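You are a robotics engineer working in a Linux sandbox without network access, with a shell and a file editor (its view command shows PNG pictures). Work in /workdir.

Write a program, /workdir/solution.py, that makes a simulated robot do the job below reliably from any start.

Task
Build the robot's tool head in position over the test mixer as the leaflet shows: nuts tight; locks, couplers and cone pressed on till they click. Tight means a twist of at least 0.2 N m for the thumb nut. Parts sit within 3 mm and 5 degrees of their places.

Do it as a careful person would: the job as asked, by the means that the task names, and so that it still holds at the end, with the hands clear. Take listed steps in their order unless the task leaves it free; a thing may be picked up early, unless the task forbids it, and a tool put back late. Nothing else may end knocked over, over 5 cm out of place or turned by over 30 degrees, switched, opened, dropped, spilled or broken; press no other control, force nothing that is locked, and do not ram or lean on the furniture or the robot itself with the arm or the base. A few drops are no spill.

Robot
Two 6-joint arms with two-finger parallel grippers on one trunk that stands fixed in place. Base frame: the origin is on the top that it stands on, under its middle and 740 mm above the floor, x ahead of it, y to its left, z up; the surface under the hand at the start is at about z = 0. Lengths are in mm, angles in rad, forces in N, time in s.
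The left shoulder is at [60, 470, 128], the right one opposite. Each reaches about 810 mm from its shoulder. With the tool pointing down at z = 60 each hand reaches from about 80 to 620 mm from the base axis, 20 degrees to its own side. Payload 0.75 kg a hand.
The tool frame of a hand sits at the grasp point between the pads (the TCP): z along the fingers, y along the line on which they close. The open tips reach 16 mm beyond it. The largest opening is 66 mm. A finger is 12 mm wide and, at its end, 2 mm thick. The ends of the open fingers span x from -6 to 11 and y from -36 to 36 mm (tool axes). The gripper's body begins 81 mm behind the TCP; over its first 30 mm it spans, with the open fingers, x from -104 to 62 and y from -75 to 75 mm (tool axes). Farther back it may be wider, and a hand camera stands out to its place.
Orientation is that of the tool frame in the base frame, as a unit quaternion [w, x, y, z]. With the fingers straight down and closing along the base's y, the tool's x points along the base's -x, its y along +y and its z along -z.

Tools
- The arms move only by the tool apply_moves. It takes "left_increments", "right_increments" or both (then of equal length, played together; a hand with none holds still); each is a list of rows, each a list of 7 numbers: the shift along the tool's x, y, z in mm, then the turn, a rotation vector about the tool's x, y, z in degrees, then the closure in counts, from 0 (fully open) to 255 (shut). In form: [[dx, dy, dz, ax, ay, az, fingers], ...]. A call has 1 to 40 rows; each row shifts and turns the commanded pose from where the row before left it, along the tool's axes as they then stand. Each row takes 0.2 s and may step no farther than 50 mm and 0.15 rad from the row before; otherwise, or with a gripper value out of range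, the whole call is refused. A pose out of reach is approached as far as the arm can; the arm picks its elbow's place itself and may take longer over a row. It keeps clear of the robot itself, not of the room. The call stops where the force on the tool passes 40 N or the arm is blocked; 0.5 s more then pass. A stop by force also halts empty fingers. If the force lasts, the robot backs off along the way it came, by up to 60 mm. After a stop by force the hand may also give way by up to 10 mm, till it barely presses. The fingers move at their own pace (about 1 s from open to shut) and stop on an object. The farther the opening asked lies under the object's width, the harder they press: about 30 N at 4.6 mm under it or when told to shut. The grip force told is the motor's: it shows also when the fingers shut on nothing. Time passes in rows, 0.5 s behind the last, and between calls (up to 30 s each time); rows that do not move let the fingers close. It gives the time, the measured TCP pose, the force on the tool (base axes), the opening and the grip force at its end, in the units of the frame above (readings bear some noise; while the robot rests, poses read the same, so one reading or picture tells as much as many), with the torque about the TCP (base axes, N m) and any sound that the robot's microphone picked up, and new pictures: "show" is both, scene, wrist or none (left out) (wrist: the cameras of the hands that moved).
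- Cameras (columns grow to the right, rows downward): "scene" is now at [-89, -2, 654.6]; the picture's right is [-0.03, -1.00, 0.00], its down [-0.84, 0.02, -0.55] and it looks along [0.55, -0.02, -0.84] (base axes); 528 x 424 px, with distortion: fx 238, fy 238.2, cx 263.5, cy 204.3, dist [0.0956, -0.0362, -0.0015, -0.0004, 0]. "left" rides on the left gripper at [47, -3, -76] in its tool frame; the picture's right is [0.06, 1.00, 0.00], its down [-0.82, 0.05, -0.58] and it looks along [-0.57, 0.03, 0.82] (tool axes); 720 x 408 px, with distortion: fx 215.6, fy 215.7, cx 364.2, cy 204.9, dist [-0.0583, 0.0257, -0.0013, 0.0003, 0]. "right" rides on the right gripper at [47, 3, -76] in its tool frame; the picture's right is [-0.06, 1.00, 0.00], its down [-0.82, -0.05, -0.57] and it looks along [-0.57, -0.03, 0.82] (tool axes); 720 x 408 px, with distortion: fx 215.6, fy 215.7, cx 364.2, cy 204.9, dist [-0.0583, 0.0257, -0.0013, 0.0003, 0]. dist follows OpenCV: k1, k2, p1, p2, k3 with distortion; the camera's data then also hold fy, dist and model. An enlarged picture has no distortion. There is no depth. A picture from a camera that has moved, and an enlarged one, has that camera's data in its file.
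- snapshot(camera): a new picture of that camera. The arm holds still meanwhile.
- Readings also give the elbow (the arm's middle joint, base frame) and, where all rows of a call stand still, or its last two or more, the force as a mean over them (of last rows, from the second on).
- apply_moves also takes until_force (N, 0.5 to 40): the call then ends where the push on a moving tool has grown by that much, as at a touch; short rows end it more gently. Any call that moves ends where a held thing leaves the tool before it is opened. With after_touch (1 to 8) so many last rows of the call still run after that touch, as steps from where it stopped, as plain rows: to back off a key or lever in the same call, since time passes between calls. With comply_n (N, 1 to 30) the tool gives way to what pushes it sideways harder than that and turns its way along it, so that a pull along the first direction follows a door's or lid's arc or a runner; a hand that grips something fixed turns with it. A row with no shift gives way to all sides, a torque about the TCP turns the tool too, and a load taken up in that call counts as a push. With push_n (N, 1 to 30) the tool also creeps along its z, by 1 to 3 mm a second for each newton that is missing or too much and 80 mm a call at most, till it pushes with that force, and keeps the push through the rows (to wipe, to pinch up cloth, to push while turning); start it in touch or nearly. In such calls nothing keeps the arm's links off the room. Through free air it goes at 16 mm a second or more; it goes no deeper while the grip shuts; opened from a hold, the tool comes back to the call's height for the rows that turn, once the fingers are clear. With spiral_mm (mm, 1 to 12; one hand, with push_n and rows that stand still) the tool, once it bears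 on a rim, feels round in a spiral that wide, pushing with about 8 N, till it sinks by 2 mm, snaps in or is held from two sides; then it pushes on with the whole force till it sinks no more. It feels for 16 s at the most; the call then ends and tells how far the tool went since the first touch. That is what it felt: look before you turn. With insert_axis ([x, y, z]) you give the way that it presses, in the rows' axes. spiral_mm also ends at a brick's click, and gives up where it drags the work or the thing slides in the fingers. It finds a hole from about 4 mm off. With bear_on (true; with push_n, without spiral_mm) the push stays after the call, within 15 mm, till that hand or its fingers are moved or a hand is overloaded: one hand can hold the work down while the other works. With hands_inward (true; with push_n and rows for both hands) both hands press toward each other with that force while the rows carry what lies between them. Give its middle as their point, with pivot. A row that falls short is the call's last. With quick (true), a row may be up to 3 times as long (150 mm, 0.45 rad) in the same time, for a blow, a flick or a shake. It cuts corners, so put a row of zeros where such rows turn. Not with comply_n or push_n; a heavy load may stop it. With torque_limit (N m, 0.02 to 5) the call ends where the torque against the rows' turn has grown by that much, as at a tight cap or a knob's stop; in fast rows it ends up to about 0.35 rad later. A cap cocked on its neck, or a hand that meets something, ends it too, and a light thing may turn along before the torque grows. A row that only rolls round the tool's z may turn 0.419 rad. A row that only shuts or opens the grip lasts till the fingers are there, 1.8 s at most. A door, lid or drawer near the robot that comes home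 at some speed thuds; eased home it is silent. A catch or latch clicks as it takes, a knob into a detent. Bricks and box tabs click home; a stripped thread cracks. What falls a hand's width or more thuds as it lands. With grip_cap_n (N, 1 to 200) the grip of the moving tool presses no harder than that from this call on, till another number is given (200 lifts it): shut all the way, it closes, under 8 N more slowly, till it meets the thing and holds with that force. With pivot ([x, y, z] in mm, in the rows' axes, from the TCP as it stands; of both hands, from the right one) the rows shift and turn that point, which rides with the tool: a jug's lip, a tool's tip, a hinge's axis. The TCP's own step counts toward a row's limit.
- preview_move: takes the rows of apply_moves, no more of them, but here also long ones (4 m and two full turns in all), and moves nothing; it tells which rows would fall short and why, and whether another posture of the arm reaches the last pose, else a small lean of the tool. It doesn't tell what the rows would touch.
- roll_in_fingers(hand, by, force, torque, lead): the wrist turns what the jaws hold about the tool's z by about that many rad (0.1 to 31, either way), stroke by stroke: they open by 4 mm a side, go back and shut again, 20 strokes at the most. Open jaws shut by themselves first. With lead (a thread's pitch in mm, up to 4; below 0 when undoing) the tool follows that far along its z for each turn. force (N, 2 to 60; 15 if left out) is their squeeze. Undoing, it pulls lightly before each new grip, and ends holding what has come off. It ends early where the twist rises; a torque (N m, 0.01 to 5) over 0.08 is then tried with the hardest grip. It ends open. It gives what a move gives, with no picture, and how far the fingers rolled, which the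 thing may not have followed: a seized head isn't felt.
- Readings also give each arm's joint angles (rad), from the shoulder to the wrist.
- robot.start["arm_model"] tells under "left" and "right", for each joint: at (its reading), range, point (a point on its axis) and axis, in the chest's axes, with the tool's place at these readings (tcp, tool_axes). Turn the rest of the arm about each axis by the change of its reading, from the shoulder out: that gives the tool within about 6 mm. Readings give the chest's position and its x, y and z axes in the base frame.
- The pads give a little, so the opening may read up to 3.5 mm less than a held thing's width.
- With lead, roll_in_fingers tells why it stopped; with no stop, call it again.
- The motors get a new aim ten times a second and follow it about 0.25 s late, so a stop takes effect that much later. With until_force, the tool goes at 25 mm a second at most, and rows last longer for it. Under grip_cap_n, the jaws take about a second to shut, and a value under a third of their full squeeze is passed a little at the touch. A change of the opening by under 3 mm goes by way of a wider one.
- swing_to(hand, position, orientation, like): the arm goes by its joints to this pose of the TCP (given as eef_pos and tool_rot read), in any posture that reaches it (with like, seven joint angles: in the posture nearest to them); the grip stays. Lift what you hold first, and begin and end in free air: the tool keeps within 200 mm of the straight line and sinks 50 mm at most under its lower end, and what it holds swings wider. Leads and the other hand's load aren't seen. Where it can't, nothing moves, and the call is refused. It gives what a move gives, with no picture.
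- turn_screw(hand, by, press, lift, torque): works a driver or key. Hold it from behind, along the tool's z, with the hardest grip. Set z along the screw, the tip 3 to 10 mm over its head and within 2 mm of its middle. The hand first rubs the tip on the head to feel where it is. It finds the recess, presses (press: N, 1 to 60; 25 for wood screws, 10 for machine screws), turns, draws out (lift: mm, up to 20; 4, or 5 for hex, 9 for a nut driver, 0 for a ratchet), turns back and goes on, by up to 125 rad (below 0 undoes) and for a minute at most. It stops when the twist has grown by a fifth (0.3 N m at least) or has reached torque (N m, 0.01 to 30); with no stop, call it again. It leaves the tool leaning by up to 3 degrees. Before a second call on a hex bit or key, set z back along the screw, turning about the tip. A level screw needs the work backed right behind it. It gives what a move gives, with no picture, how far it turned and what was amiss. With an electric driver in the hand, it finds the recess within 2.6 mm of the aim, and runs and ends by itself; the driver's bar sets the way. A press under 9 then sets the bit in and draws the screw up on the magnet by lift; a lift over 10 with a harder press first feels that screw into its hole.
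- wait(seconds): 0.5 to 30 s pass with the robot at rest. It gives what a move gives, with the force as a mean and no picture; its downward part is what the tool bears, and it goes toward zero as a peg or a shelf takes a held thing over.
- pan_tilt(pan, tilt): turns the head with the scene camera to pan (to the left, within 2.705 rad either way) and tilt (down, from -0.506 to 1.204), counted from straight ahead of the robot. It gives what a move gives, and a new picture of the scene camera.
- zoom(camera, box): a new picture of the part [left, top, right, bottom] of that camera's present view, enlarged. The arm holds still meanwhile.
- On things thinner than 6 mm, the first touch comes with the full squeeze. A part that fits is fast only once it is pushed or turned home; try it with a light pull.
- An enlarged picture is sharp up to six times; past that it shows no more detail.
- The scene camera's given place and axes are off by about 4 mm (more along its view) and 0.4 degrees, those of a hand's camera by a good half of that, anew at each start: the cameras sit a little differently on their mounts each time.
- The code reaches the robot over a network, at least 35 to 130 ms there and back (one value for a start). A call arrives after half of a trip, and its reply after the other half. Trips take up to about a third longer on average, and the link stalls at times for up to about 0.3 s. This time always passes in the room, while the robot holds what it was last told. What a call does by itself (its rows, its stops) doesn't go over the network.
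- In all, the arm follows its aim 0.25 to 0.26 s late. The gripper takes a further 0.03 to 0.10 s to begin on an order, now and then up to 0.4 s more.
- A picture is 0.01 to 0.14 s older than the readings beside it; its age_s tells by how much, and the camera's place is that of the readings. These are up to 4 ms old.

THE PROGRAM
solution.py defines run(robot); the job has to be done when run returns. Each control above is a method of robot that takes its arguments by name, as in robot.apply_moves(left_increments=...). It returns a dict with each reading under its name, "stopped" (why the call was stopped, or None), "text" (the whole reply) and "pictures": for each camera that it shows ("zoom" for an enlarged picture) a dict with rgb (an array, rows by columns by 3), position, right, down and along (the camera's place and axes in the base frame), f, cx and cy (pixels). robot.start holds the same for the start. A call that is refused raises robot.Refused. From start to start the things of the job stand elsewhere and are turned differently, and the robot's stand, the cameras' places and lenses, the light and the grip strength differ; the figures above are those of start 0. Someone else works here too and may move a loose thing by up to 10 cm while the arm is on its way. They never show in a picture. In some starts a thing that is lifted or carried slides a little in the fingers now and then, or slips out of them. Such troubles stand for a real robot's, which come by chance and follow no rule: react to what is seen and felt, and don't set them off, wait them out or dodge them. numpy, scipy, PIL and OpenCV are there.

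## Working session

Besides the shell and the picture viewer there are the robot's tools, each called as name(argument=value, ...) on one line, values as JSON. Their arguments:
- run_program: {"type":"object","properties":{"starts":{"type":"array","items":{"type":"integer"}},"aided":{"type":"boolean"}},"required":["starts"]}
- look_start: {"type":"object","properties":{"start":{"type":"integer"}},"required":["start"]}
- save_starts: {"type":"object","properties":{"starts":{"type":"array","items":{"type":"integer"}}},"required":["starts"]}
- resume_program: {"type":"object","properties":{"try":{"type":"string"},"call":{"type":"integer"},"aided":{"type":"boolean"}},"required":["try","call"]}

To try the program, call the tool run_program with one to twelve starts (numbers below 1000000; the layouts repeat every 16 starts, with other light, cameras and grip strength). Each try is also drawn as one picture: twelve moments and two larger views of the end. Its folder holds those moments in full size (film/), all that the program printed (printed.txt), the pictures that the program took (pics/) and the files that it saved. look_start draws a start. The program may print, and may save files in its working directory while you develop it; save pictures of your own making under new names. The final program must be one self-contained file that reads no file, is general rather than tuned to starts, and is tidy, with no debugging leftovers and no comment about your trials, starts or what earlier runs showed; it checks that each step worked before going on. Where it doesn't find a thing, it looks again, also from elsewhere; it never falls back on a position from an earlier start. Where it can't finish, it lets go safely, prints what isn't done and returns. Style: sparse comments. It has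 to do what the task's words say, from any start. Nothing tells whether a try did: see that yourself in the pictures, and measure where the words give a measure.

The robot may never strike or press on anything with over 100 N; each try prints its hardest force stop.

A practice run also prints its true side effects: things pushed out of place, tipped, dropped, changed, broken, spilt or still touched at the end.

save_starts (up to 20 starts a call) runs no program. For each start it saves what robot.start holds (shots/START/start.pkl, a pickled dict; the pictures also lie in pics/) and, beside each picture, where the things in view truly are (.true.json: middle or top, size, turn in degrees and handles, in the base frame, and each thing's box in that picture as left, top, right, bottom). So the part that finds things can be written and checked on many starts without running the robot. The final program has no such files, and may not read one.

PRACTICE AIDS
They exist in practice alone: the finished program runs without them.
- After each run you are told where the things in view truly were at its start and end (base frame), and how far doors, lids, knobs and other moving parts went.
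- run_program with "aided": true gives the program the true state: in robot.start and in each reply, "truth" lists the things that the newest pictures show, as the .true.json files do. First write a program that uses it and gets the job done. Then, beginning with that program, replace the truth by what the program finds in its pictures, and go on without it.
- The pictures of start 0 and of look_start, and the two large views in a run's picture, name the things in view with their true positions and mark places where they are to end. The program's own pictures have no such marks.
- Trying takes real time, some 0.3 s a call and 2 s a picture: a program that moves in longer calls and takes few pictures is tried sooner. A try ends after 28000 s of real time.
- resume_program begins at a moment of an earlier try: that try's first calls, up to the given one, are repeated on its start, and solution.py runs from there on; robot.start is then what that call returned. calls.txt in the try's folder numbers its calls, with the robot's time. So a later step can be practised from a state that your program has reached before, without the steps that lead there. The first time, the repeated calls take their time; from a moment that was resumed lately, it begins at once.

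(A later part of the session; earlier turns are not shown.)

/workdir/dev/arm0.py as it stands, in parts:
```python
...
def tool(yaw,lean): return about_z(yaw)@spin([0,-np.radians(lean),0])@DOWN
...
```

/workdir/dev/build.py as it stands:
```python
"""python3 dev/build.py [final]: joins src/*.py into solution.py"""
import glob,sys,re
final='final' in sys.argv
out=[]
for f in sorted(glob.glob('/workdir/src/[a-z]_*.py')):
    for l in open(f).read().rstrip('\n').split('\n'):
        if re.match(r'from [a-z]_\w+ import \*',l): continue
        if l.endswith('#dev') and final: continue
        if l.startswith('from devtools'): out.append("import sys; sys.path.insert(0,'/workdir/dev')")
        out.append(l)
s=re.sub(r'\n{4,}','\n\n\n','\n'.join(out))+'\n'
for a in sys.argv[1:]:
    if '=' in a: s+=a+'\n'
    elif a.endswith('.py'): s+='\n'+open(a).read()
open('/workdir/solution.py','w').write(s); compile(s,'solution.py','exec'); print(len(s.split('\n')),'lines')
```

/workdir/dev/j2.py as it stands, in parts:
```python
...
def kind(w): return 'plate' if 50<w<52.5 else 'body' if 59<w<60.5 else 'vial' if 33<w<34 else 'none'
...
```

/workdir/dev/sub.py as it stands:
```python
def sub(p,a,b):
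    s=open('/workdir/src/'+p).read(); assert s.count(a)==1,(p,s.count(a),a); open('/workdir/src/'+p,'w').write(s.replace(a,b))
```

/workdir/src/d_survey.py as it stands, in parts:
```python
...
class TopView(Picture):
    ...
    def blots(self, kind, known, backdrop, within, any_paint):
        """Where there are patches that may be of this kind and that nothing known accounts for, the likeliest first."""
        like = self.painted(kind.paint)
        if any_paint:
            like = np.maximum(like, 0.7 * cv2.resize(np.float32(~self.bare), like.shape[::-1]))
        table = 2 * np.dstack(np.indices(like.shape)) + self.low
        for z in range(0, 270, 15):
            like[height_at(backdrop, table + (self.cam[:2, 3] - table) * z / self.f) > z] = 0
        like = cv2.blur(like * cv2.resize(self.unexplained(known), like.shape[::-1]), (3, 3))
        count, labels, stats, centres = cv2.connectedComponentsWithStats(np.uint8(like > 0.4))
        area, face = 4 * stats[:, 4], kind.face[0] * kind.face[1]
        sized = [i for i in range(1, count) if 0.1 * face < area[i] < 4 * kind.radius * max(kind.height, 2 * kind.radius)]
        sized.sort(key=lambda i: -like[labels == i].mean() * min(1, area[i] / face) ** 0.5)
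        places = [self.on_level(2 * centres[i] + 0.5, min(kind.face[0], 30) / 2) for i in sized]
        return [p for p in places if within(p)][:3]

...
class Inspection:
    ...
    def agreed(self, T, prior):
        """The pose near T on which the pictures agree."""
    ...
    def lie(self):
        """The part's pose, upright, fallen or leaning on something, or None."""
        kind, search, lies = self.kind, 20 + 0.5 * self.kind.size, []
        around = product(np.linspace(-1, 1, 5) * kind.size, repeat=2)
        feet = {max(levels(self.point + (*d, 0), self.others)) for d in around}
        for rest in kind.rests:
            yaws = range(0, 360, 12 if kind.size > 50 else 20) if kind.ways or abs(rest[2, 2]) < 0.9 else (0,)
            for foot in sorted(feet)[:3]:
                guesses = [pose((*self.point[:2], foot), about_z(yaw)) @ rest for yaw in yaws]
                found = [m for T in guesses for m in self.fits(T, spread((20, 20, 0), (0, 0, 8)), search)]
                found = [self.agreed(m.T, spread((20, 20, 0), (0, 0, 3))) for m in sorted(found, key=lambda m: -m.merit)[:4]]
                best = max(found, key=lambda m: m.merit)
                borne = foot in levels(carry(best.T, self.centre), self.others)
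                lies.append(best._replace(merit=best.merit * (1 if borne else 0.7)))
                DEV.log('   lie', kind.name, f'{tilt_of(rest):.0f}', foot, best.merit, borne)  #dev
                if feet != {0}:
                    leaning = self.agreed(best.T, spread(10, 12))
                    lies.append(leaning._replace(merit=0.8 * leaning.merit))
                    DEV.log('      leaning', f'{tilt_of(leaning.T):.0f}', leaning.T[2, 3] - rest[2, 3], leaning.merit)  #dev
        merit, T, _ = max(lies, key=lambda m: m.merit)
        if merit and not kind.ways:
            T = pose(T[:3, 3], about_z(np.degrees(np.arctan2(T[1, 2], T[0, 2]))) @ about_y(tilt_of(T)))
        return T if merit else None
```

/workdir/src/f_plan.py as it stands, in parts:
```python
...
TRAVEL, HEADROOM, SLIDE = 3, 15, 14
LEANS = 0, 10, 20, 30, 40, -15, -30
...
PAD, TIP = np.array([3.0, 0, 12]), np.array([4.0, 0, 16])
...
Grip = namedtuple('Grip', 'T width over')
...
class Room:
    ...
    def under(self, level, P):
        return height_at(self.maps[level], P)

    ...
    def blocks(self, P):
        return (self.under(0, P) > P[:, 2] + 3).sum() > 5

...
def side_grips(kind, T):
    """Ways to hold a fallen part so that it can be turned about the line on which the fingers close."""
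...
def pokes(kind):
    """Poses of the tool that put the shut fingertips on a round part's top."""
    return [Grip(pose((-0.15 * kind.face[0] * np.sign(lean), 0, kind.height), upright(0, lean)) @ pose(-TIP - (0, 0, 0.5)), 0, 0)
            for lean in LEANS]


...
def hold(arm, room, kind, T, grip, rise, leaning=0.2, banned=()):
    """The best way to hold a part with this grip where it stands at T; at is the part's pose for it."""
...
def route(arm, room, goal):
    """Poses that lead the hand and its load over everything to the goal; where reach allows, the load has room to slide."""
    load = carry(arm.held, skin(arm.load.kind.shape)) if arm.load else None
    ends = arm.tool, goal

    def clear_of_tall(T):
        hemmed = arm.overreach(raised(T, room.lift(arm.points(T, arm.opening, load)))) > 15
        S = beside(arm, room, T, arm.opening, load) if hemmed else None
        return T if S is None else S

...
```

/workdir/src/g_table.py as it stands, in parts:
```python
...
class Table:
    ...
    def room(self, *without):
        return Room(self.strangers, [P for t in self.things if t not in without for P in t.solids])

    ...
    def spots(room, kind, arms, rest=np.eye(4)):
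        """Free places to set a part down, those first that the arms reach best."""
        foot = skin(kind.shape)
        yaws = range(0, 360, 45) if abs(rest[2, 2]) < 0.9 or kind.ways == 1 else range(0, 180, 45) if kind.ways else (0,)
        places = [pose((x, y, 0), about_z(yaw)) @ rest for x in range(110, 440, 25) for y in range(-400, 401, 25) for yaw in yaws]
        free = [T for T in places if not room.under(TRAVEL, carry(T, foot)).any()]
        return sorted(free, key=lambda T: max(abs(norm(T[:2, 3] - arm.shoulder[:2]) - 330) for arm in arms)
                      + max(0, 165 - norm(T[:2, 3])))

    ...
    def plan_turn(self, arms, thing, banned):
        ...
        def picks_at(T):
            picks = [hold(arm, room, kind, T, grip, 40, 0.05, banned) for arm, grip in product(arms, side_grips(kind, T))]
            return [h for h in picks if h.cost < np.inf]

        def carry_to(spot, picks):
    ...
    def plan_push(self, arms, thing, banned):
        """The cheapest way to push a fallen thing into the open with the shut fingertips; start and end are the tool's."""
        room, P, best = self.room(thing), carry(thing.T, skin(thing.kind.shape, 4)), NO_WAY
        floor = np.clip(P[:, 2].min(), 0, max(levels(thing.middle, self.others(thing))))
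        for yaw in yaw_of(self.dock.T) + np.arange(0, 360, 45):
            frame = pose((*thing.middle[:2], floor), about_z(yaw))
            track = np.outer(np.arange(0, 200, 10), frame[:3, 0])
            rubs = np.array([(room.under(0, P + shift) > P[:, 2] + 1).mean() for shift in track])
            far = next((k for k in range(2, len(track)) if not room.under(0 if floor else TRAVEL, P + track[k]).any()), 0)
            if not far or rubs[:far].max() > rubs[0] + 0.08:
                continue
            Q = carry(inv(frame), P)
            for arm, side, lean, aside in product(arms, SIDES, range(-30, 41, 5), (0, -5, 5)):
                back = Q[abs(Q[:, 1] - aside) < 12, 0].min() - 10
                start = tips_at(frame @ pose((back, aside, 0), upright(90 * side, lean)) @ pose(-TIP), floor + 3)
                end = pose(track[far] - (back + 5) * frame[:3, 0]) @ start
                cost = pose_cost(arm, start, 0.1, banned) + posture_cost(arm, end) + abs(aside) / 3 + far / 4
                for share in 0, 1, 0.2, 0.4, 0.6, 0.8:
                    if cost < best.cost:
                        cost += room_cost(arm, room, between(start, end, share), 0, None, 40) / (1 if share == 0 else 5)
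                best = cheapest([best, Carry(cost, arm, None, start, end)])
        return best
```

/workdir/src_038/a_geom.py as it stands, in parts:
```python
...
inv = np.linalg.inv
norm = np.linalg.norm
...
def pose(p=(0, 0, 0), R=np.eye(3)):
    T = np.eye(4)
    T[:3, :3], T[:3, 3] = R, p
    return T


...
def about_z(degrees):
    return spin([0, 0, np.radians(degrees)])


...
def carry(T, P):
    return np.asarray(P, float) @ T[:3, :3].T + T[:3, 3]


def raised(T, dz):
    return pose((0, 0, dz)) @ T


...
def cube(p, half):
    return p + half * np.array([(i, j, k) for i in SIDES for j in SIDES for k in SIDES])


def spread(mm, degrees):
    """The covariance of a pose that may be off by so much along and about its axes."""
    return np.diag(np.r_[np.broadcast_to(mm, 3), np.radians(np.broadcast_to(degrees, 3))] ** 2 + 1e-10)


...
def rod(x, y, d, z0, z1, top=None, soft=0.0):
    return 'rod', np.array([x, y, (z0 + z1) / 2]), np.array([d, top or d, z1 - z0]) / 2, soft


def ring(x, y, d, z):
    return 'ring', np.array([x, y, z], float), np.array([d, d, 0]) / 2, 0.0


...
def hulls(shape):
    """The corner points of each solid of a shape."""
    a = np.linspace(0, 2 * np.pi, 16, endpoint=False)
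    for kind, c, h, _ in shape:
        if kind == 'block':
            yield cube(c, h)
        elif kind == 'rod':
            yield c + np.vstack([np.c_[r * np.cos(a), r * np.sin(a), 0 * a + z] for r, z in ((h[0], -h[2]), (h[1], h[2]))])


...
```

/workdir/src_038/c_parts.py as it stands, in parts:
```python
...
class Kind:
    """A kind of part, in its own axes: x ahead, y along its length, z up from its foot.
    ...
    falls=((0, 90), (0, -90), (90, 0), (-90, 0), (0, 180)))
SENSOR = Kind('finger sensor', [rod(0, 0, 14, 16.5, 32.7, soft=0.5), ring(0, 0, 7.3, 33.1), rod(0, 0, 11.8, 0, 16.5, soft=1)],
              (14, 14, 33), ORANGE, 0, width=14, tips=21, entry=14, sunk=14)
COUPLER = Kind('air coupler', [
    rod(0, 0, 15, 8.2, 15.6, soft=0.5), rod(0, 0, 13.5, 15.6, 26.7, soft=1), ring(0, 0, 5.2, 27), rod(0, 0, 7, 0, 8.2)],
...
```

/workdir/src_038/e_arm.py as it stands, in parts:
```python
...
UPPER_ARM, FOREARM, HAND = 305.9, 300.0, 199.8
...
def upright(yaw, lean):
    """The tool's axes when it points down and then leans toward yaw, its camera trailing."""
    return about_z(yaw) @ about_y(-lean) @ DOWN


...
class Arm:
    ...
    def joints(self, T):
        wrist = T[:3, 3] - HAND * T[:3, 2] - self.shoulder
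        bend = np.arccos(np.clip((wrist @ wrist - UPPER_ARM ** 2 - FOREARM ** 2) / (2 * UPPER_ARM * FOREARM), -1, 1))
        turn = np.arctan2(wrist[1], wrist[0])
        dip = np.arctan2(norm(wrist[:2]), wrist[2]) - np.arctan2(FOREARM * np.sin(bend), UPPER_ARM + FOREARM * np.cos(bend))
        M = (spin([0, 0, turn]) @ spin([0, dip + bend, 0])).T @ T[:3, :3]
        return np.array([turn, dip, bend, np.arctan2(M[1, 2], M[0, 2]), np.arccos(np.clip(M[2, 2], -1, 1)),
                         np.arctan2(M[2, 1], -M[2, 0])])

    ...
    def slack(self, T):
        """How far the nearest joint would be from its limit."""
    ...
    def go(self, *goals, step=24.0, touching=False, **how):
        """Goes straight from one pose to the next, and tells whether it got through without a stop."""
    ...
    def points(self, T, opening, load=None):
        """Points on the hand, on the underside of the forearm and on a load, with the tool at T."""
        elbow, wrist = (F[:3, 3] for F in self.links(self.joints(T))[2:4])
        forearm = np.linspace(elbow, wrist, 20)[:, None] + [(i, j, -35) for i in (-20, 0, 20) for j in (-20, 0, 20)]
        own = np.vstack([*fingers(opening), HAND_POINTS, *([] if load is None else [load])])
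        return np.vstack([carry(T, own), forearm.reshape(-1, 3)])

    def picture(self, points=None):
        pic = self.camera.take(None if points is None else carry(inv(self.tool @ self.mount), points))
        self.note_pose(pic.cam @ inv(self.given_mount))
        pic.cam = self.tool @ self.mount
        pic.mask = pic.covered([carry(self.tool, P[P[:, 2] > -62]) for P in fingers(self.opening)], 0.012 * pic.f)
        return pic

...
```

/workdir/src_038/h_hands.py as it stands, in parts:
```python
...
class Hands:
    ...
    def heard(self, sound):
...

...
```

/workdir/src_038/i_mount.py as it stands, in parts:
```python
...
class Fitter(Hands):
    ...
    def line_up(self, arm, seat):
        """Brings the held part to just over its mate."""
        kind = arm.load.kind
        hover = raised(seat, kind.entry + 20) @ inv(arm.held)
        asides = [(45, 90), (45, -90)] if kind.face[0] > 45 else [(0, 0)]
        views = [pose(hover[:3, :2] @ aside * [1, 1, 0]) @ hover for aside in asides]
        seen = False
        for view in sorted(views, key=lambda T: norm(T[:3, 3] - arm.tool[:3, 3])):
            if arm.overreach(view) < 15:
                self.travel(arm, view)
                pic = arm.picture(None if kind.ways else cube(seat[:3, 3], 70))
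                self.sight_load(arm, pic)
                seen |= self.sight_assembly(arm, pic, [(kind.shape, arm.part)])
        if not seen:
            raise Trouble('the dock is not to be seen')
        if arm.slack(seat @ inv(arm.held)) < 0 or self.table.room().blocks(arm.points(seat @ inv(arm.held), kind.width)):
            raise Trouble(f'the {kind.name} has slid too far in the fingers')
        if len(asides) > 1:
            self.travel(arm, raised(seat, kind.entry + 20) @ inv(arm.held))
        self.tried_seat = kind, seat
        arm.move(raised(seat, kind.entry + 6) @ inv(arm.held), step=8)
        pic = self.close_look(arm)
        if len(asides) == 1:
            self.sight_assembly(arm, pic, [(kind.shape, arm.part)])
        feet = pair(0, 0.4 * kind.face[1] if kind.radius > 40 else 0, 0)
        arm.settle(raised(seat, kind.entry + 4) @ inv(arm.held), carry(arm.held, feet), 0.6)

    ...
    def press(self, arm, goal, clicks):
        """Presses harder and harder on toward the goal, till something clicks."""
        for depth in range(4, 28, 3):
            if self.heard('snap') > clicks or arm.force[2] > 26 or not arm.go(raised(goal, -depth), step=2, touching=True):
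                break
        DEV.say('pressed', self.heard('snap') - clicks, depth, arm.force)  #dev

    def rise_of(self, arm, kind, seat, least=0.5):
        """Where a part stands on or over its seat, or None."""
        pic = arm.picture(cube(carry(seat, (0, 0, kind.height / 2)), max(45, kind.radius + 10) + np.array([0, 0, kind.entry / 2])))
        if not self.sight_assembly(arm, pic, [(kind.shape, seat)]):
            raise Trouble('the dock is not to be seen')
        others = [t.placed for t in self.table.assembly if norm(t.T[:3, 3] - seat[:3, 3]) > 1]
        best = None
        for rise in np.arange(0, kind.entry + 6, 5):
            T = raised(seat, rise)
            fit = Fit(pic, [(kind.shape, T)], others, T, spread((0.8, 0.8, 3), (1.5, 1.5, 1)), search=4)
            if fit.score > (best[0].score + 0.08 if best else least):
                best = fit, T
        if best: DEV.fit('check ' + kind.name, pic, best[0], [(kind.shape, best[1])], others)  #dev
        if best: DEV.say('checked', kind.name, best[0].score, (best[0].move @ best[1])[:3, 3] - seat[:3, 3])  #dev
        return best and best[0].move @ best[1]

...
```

```bash
cd /workdir; PYTHONPATH=dev python3 - <<'E'
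from sub import sub
sub('a_geom.py',"""            yield c + np.vstack([np.c_[r * np.cos(a), r * np.sin(a), 0 * a + z] for r, z in ((h[0], -h[2]), (h[1], h[2]))])
""","""            ends = (h[0], -h[2]), (h[1], h[2])
            yield c + np.vstack([np.c_[r * np.cos(a), r * np.sin(a), 0 * a + z] for r, z in ends])
""")
sub('c_parts.py',"""SENSOR = Kind('finger sensor', [rod(0, 0, 14, 16.5, 32.7, soft=0.5), ring(0, 0, 7.3, 33.1), rod(0, 0, 11.8, 0, 16.5, soft=1)],
              (14, 14, 33),""","""SENSOR = Kind('finger sensor', [
    rod(0, 0, 14, 16.5, 32.7, soft=0.5), ring(0, 0, 7.3, 33.1), rod(0, 0, 11.8, 0, 16.5, soft=1)],
    (14, 14, 33),""")
sub('d_survey.py',"""        sized = [i for i in range(1, count) if 0.1 * face < area[i] < 4 * kind.radius * max(kind.height, 2 * kind.radius)]
""","""        largest = 4 * kind.radius * max(kind.height, 2 * kind.radius)
        sized = [i for i in range(1, count) if 0.1 * face < area[i] < largest]
""")
sub('d_survey.py',"""                found = [self.agreed(m.T, spread((20, 20, 0), (0, 0, 3))) for m in sorted(found, key=lambda m: -m.merit)[:4]]
                best = max(found, key=lambda m: m.merit)
""","""                found = sorted(found, key=lambda m: -m.merit)[:4]
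                best = max((self.agreed(m.T, spread((20, 20, 0), (0, 0, 3))) for m in found), key=lambda m: m.merit)
""")
sub('e_arm.py',"""        dip = np.arctan2(norm(wrist[:2]), wrist[2]) - np.arctan2(FOREARM * np.sin(bend), UPPER_ARM + FOREARM * np.cos(bend))
""","""        dip = np.arctan2(norm(wrist[:2]), wrist[2])
        dip -= np.arctan2(FOREARM * np.sin(bend), UPPER_ARM + FOREARM * np.cos(bend))
""")
sub('f_plan.py',"""    return [Grip(pose((-0.15 * kind.face[0] * np.sign(lean), 0, kind.height), upright(0, lean)) @ pose(-TIP - (0, 0, 0.5)), 0, 0)
            for lean in LEANS]
""","""    tips = [pose((-0.15 * kind.face[0] * np.sign(lean), 0, kind.height), upright(0, lean)) for lean in LEANS]
    return [Grip(T @ pose(-TIP - (0, 0, 0.5)), 0, 0) for T in tips]
""")
sub('f_plan.py','''    """Poses that lead the hand and its load over everything to the goal; where reach allows, the load has room to slide."""''','''    """Poses that lead the hand and its load over everything to the goal, with room for the load to slide."""''')
sub('g_table.py',"""        yaws = range(0, 360, 45) if abs(rest[2, 2]) < 0.9 or kind.ways == 1 else range(0, 180, 45) if kind.ways else (0,)
        places = [pose((x, y, 0), about_z(yaw)) @ rest for x in range(110, 440, 25) for y in range(-400, 401, 25) for yaw in yaws]
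""","""        ways = kind.ways if abs(rest[2, 2]) >= 0.9 else 1
        yaws = range(0, 360 // ways, 45) if ways else (0,)
        grid = product(range(110, 440, 25), range(-400, 401, 25), yaws)
        places = [pose((x, y, 0), about_z(yaw)) @ rest for x, y, yaw in grid]
""")
sub('g_table.py',"""            picks = [hold(arm, room, kind, T, grip, 40, 0.05, banned) for arm, grip in product(arms, side_grips(kind, T))]
            return [h for h in picks if h.cost < np.inf]
""","""            choices = product(arms, side_grips(kind, T))
            picks = [hold(arm, room, kind, T, grip, 40, 0.05, banned) for arm, grip in choices]
            return [h for h in picks if h.cost < np.inf]
""")
sub('g_table.py','''        """The cheapest way to push a fallen thing into the open with the shut fingertips; start and end are the tool's."""''','''        """The cheapest way to push a fallen thing into the open; start and end are poses of the tool."""''')
sub('g_table.py',"""            far = next((k for k in range(2, len(track)) if not room.under(0 if floor else TRAVEL, P + track[k]).any()), 0)
""","""            level = 0 if floor else TRAVEL
            far = next((k for k in range(2, len(track)) if not room.under(level, P + track[k]).any()), 0)
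""")
sub('i_mount.py',"""        if arm.slack(seat @ inv(arm.held)) < 0 or self.table.room().blocks(arm.points(seat @ inv(arm.held), kind.width)):
""","""        seated = seat @ inv(arm.held)
        if arm.slack(seated) < 0 or self.table.room().blocks(arm.points(seated, kind.width)):
""")
sub('i_mount.py',"""            if self.heard('snap') > clicks or arm.force[2] > 26 or not arm.go(raised(goal, -depth), step=2, touching=True):
                break
""","""            done = self.heard('snap') > clicks or arm.force[2] > 26
            if done or not arm.go(raised(goal, -depth), step=2, touching=True):
                break
""")
sub('i_mount.py',"""        pic = arm.picture(cube(carry(seat, (0, 0, kind.height / 2)), max(45, kind.radius + 10) + np.array([0, 0, kind.entry / 2])))
""","""        half = max(45, kind.radius + 10) + np.array([0, 0, kind.entry / 2])
        pic = arm.picture(cube(carry(seat, (0, 0, kind.height / 2)), half))
""")
E
python3 dev/build.py final; python3 dev/unused.py; cat dev/devtools.py
```

```text
2065 lines
def run
longest [120, 120, 120, 120, 119, 119, 119, 118, 118, 118, 118, 117] 0
[]
"""Development-only logging for the program."""
import os, time, re, numpy as np, cv2, draw
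class Dev:
    def __init__(s): s.n=0; s.f=None; s.robot=None; s.t0=time.time(); s.c0=time.process_time()
    def log(s,*a):
        if s.robot is None: return
        if s.f is None: s.f=open('dev.txt','w'); os.makedirs('fits',exist_ok=True)
        with np.printoptions(precision=1,suppress=True,linewidth=220):
            print(f'[{s.robot.n}]',*[f'{x:.2f}' if isinstance(x,float) else x for x in a],file=s.f,flush=True)
    def say(s,*a): s.log('##',*a)
    def reply(s,arm,r):
        ls=[l for l in r['text'].split('\n') if l and not re.match(r'(left|right)_|clock|chest|head|picture|(left|right) joints allow|stops so far',l)]
        if ls: s.log('  REPLY',' / '.join(ls)[:500])
    def went(s,arm,goal,lead,q):
        if s.robot is None: return
        turn_of,inv,carry=(s.G[k] for k in ('turn_of','inv','carry'))
        s.log('  went',arm.side[0],goal[:3,3],'miss',carry(arm.tool,(3,0,12))-carry(goal,(3,0,12)),np.degrees(turn_of(arm.tool@inv(goal))),'dq',(arm.q-q)*1e3,'lead',lead*1e3,'F',np.array(arm.reply[arm.side+'_wrist_force']),'w',arm.opening)
    def fit(s,name,pic,fit,things,others):
        if s.robot is None: return
        s.n+=1; k=[1,1,1,57.3,57.3,57.3]
        s.log(f'  fit#{s.n}',name,fit.score,fit.count,'x',fit.x*k,'sd',np.sqrt(np.abs(np.diag(fit.cov)))*k)
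        im=draw.overlay(pic,[([(sh,fit.move@T) for sh,T in things],others)],1)
        cv2.imwrite(f'fits/{s.n:03d}.jpg',im[...,::-1],[1,80])
        import pickle
        pickle.dump(dict(name=name,call=s.robot.n,cam=pic.cam,f=pic.f,c=pic.c,mask=cv2.imencode('.png',pic.mask.astype(np.uint8))[1],things=things,others=others,move=fit.move,frame=fit.frame,prior=np.linalg.inv(fit.stiffness),score=fit.score,cov=fit.cov),open(f'fits/{s.n:03d}.pkl','wb'))
    def truth(s,arm,thing):
        if s.robot is None or not s.G.get('TRUTH'): return
        r=s.robot.snapshot(camera=arm.side)
        tr=r.get('truth') or []
        for t in (tr['things'] if isinstance(tr,dict) else tr):
            if t.get('name')==thing.kind.name and abs(t['centre'][1]-thing.T[1,3])<20 and t['centre'][2]>100: s.say('   truth',t['centre'],t['yaw'],t.get('tilt'))
    def save(s,job,k):
        import pickle
        d=dict(k=k,call=s.robot.n,table={a:b for a,b in job.table.__dict__.items() if a not in('robot','head','strangers','gazes','backdrop')},
               arms=[{a:b for a,b in arm.__dict__.items() if a not in('robot','camera')} for arm in job.arms],
               strangers=cv2.imencode('.png',np.uint16(np.vstack(job.table.strangers)))[1])
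        import __main__,sys
        ts=job.table.things
        class P(pickle.Pickler):
            def persistent_id(self,o):
                n=type(o).__name__
                if n=='Kind': return ('K',o.name)
                if n=='Grip': return ('G',tuple(o))
                if n=='TopView':
                    import zlib
                    return ('V',zlib.compress(pickle.dumps({a:(b.astype(np.float16) if a=='colour' else b) for a,b in o.__dict__.items() if a not in('tone','blurred','rgb')}),1))
                if n=='Thing': return ('T',id(o),o.kind.name,{a:b for a,b in o.__dict__.items() if a!='kind'})
        try:
            with open(f'state_{k}.pkl','wb') as f: P(f).dump(d)
        except Exception as e: s.say('NOSAVE',e)
        s.say('STATE',k,'call',s.robot.n)
    def load(s,job,path,G):
        import pickle
        kinds={v.name:v for v in G.values() if type(v).__name__=='Kind'}; made={}
        class U(pickle.Unpickler):
            def persistent_load(self,p):
                if p[0]=='K': return kinds[p[1]]
                if p[0]=='G': return G['Grip'](*p[1])
                if p[0]=='V':
                    import zlib
                    v=G['TopView'].__new__(G['TopView']); v.__dict__.update(pickle.loads(zlib.decompress(p[1]))); v.colour=v.colour.astype(np.float32); return v
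                if p[1] not in made: made[p[1]]=t=G['Thing'](kinds[p[2]],np.eye(4)); t.fast=True; t.__dict__.update(p[3])
                return made[p[1]]
        d=U(open(path,'rb')).load()
        job.table.__dict__.update(d['table']); job.table.strangers=np.split(np.float32(cv2.imdecode(d['strangers'],-1)),4)
        u=job.table.strangers[1]; _,lab,st,_=cv2.connectedComponentsWithStats(np.uint8(u>0)); job.table.backdrop=u*(st[lab,4]>20000)
        for arm,a in zip(job.arms,d['arms']): arm.__dict__.update(a); arm.calibrated=True
        job.pops=job.heard('pop')
        if s.robot: s.robot.n=d['call']
        return d['k']
    def start(s,robot,G):
        import rec,pickle
        s.G=G
        s.resume=G.get('RESUME'); s.stop=G.get('STOP',99)
        if s.resume:
            first=rec.load(os.path.dirname(s.resume))[0][2]
            s.robot=rec.Rec(robot,dict(first,pictures={c:dict(p,rgb=np.zeros((424,528,3) if c=='scene' else (408,720,3),np.uint8)) for c,p in first['pictures'].items()}))
        else: s.robot=rec.Rec(robot)
        return s.robot
DEV=Dev()
```

```bash
cd /workdir; python3 dev/build.py; df -h /workdir | tail -1
```

```text
2103 lines
/dev/vda        252G  5.9G   76G   8% /
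```

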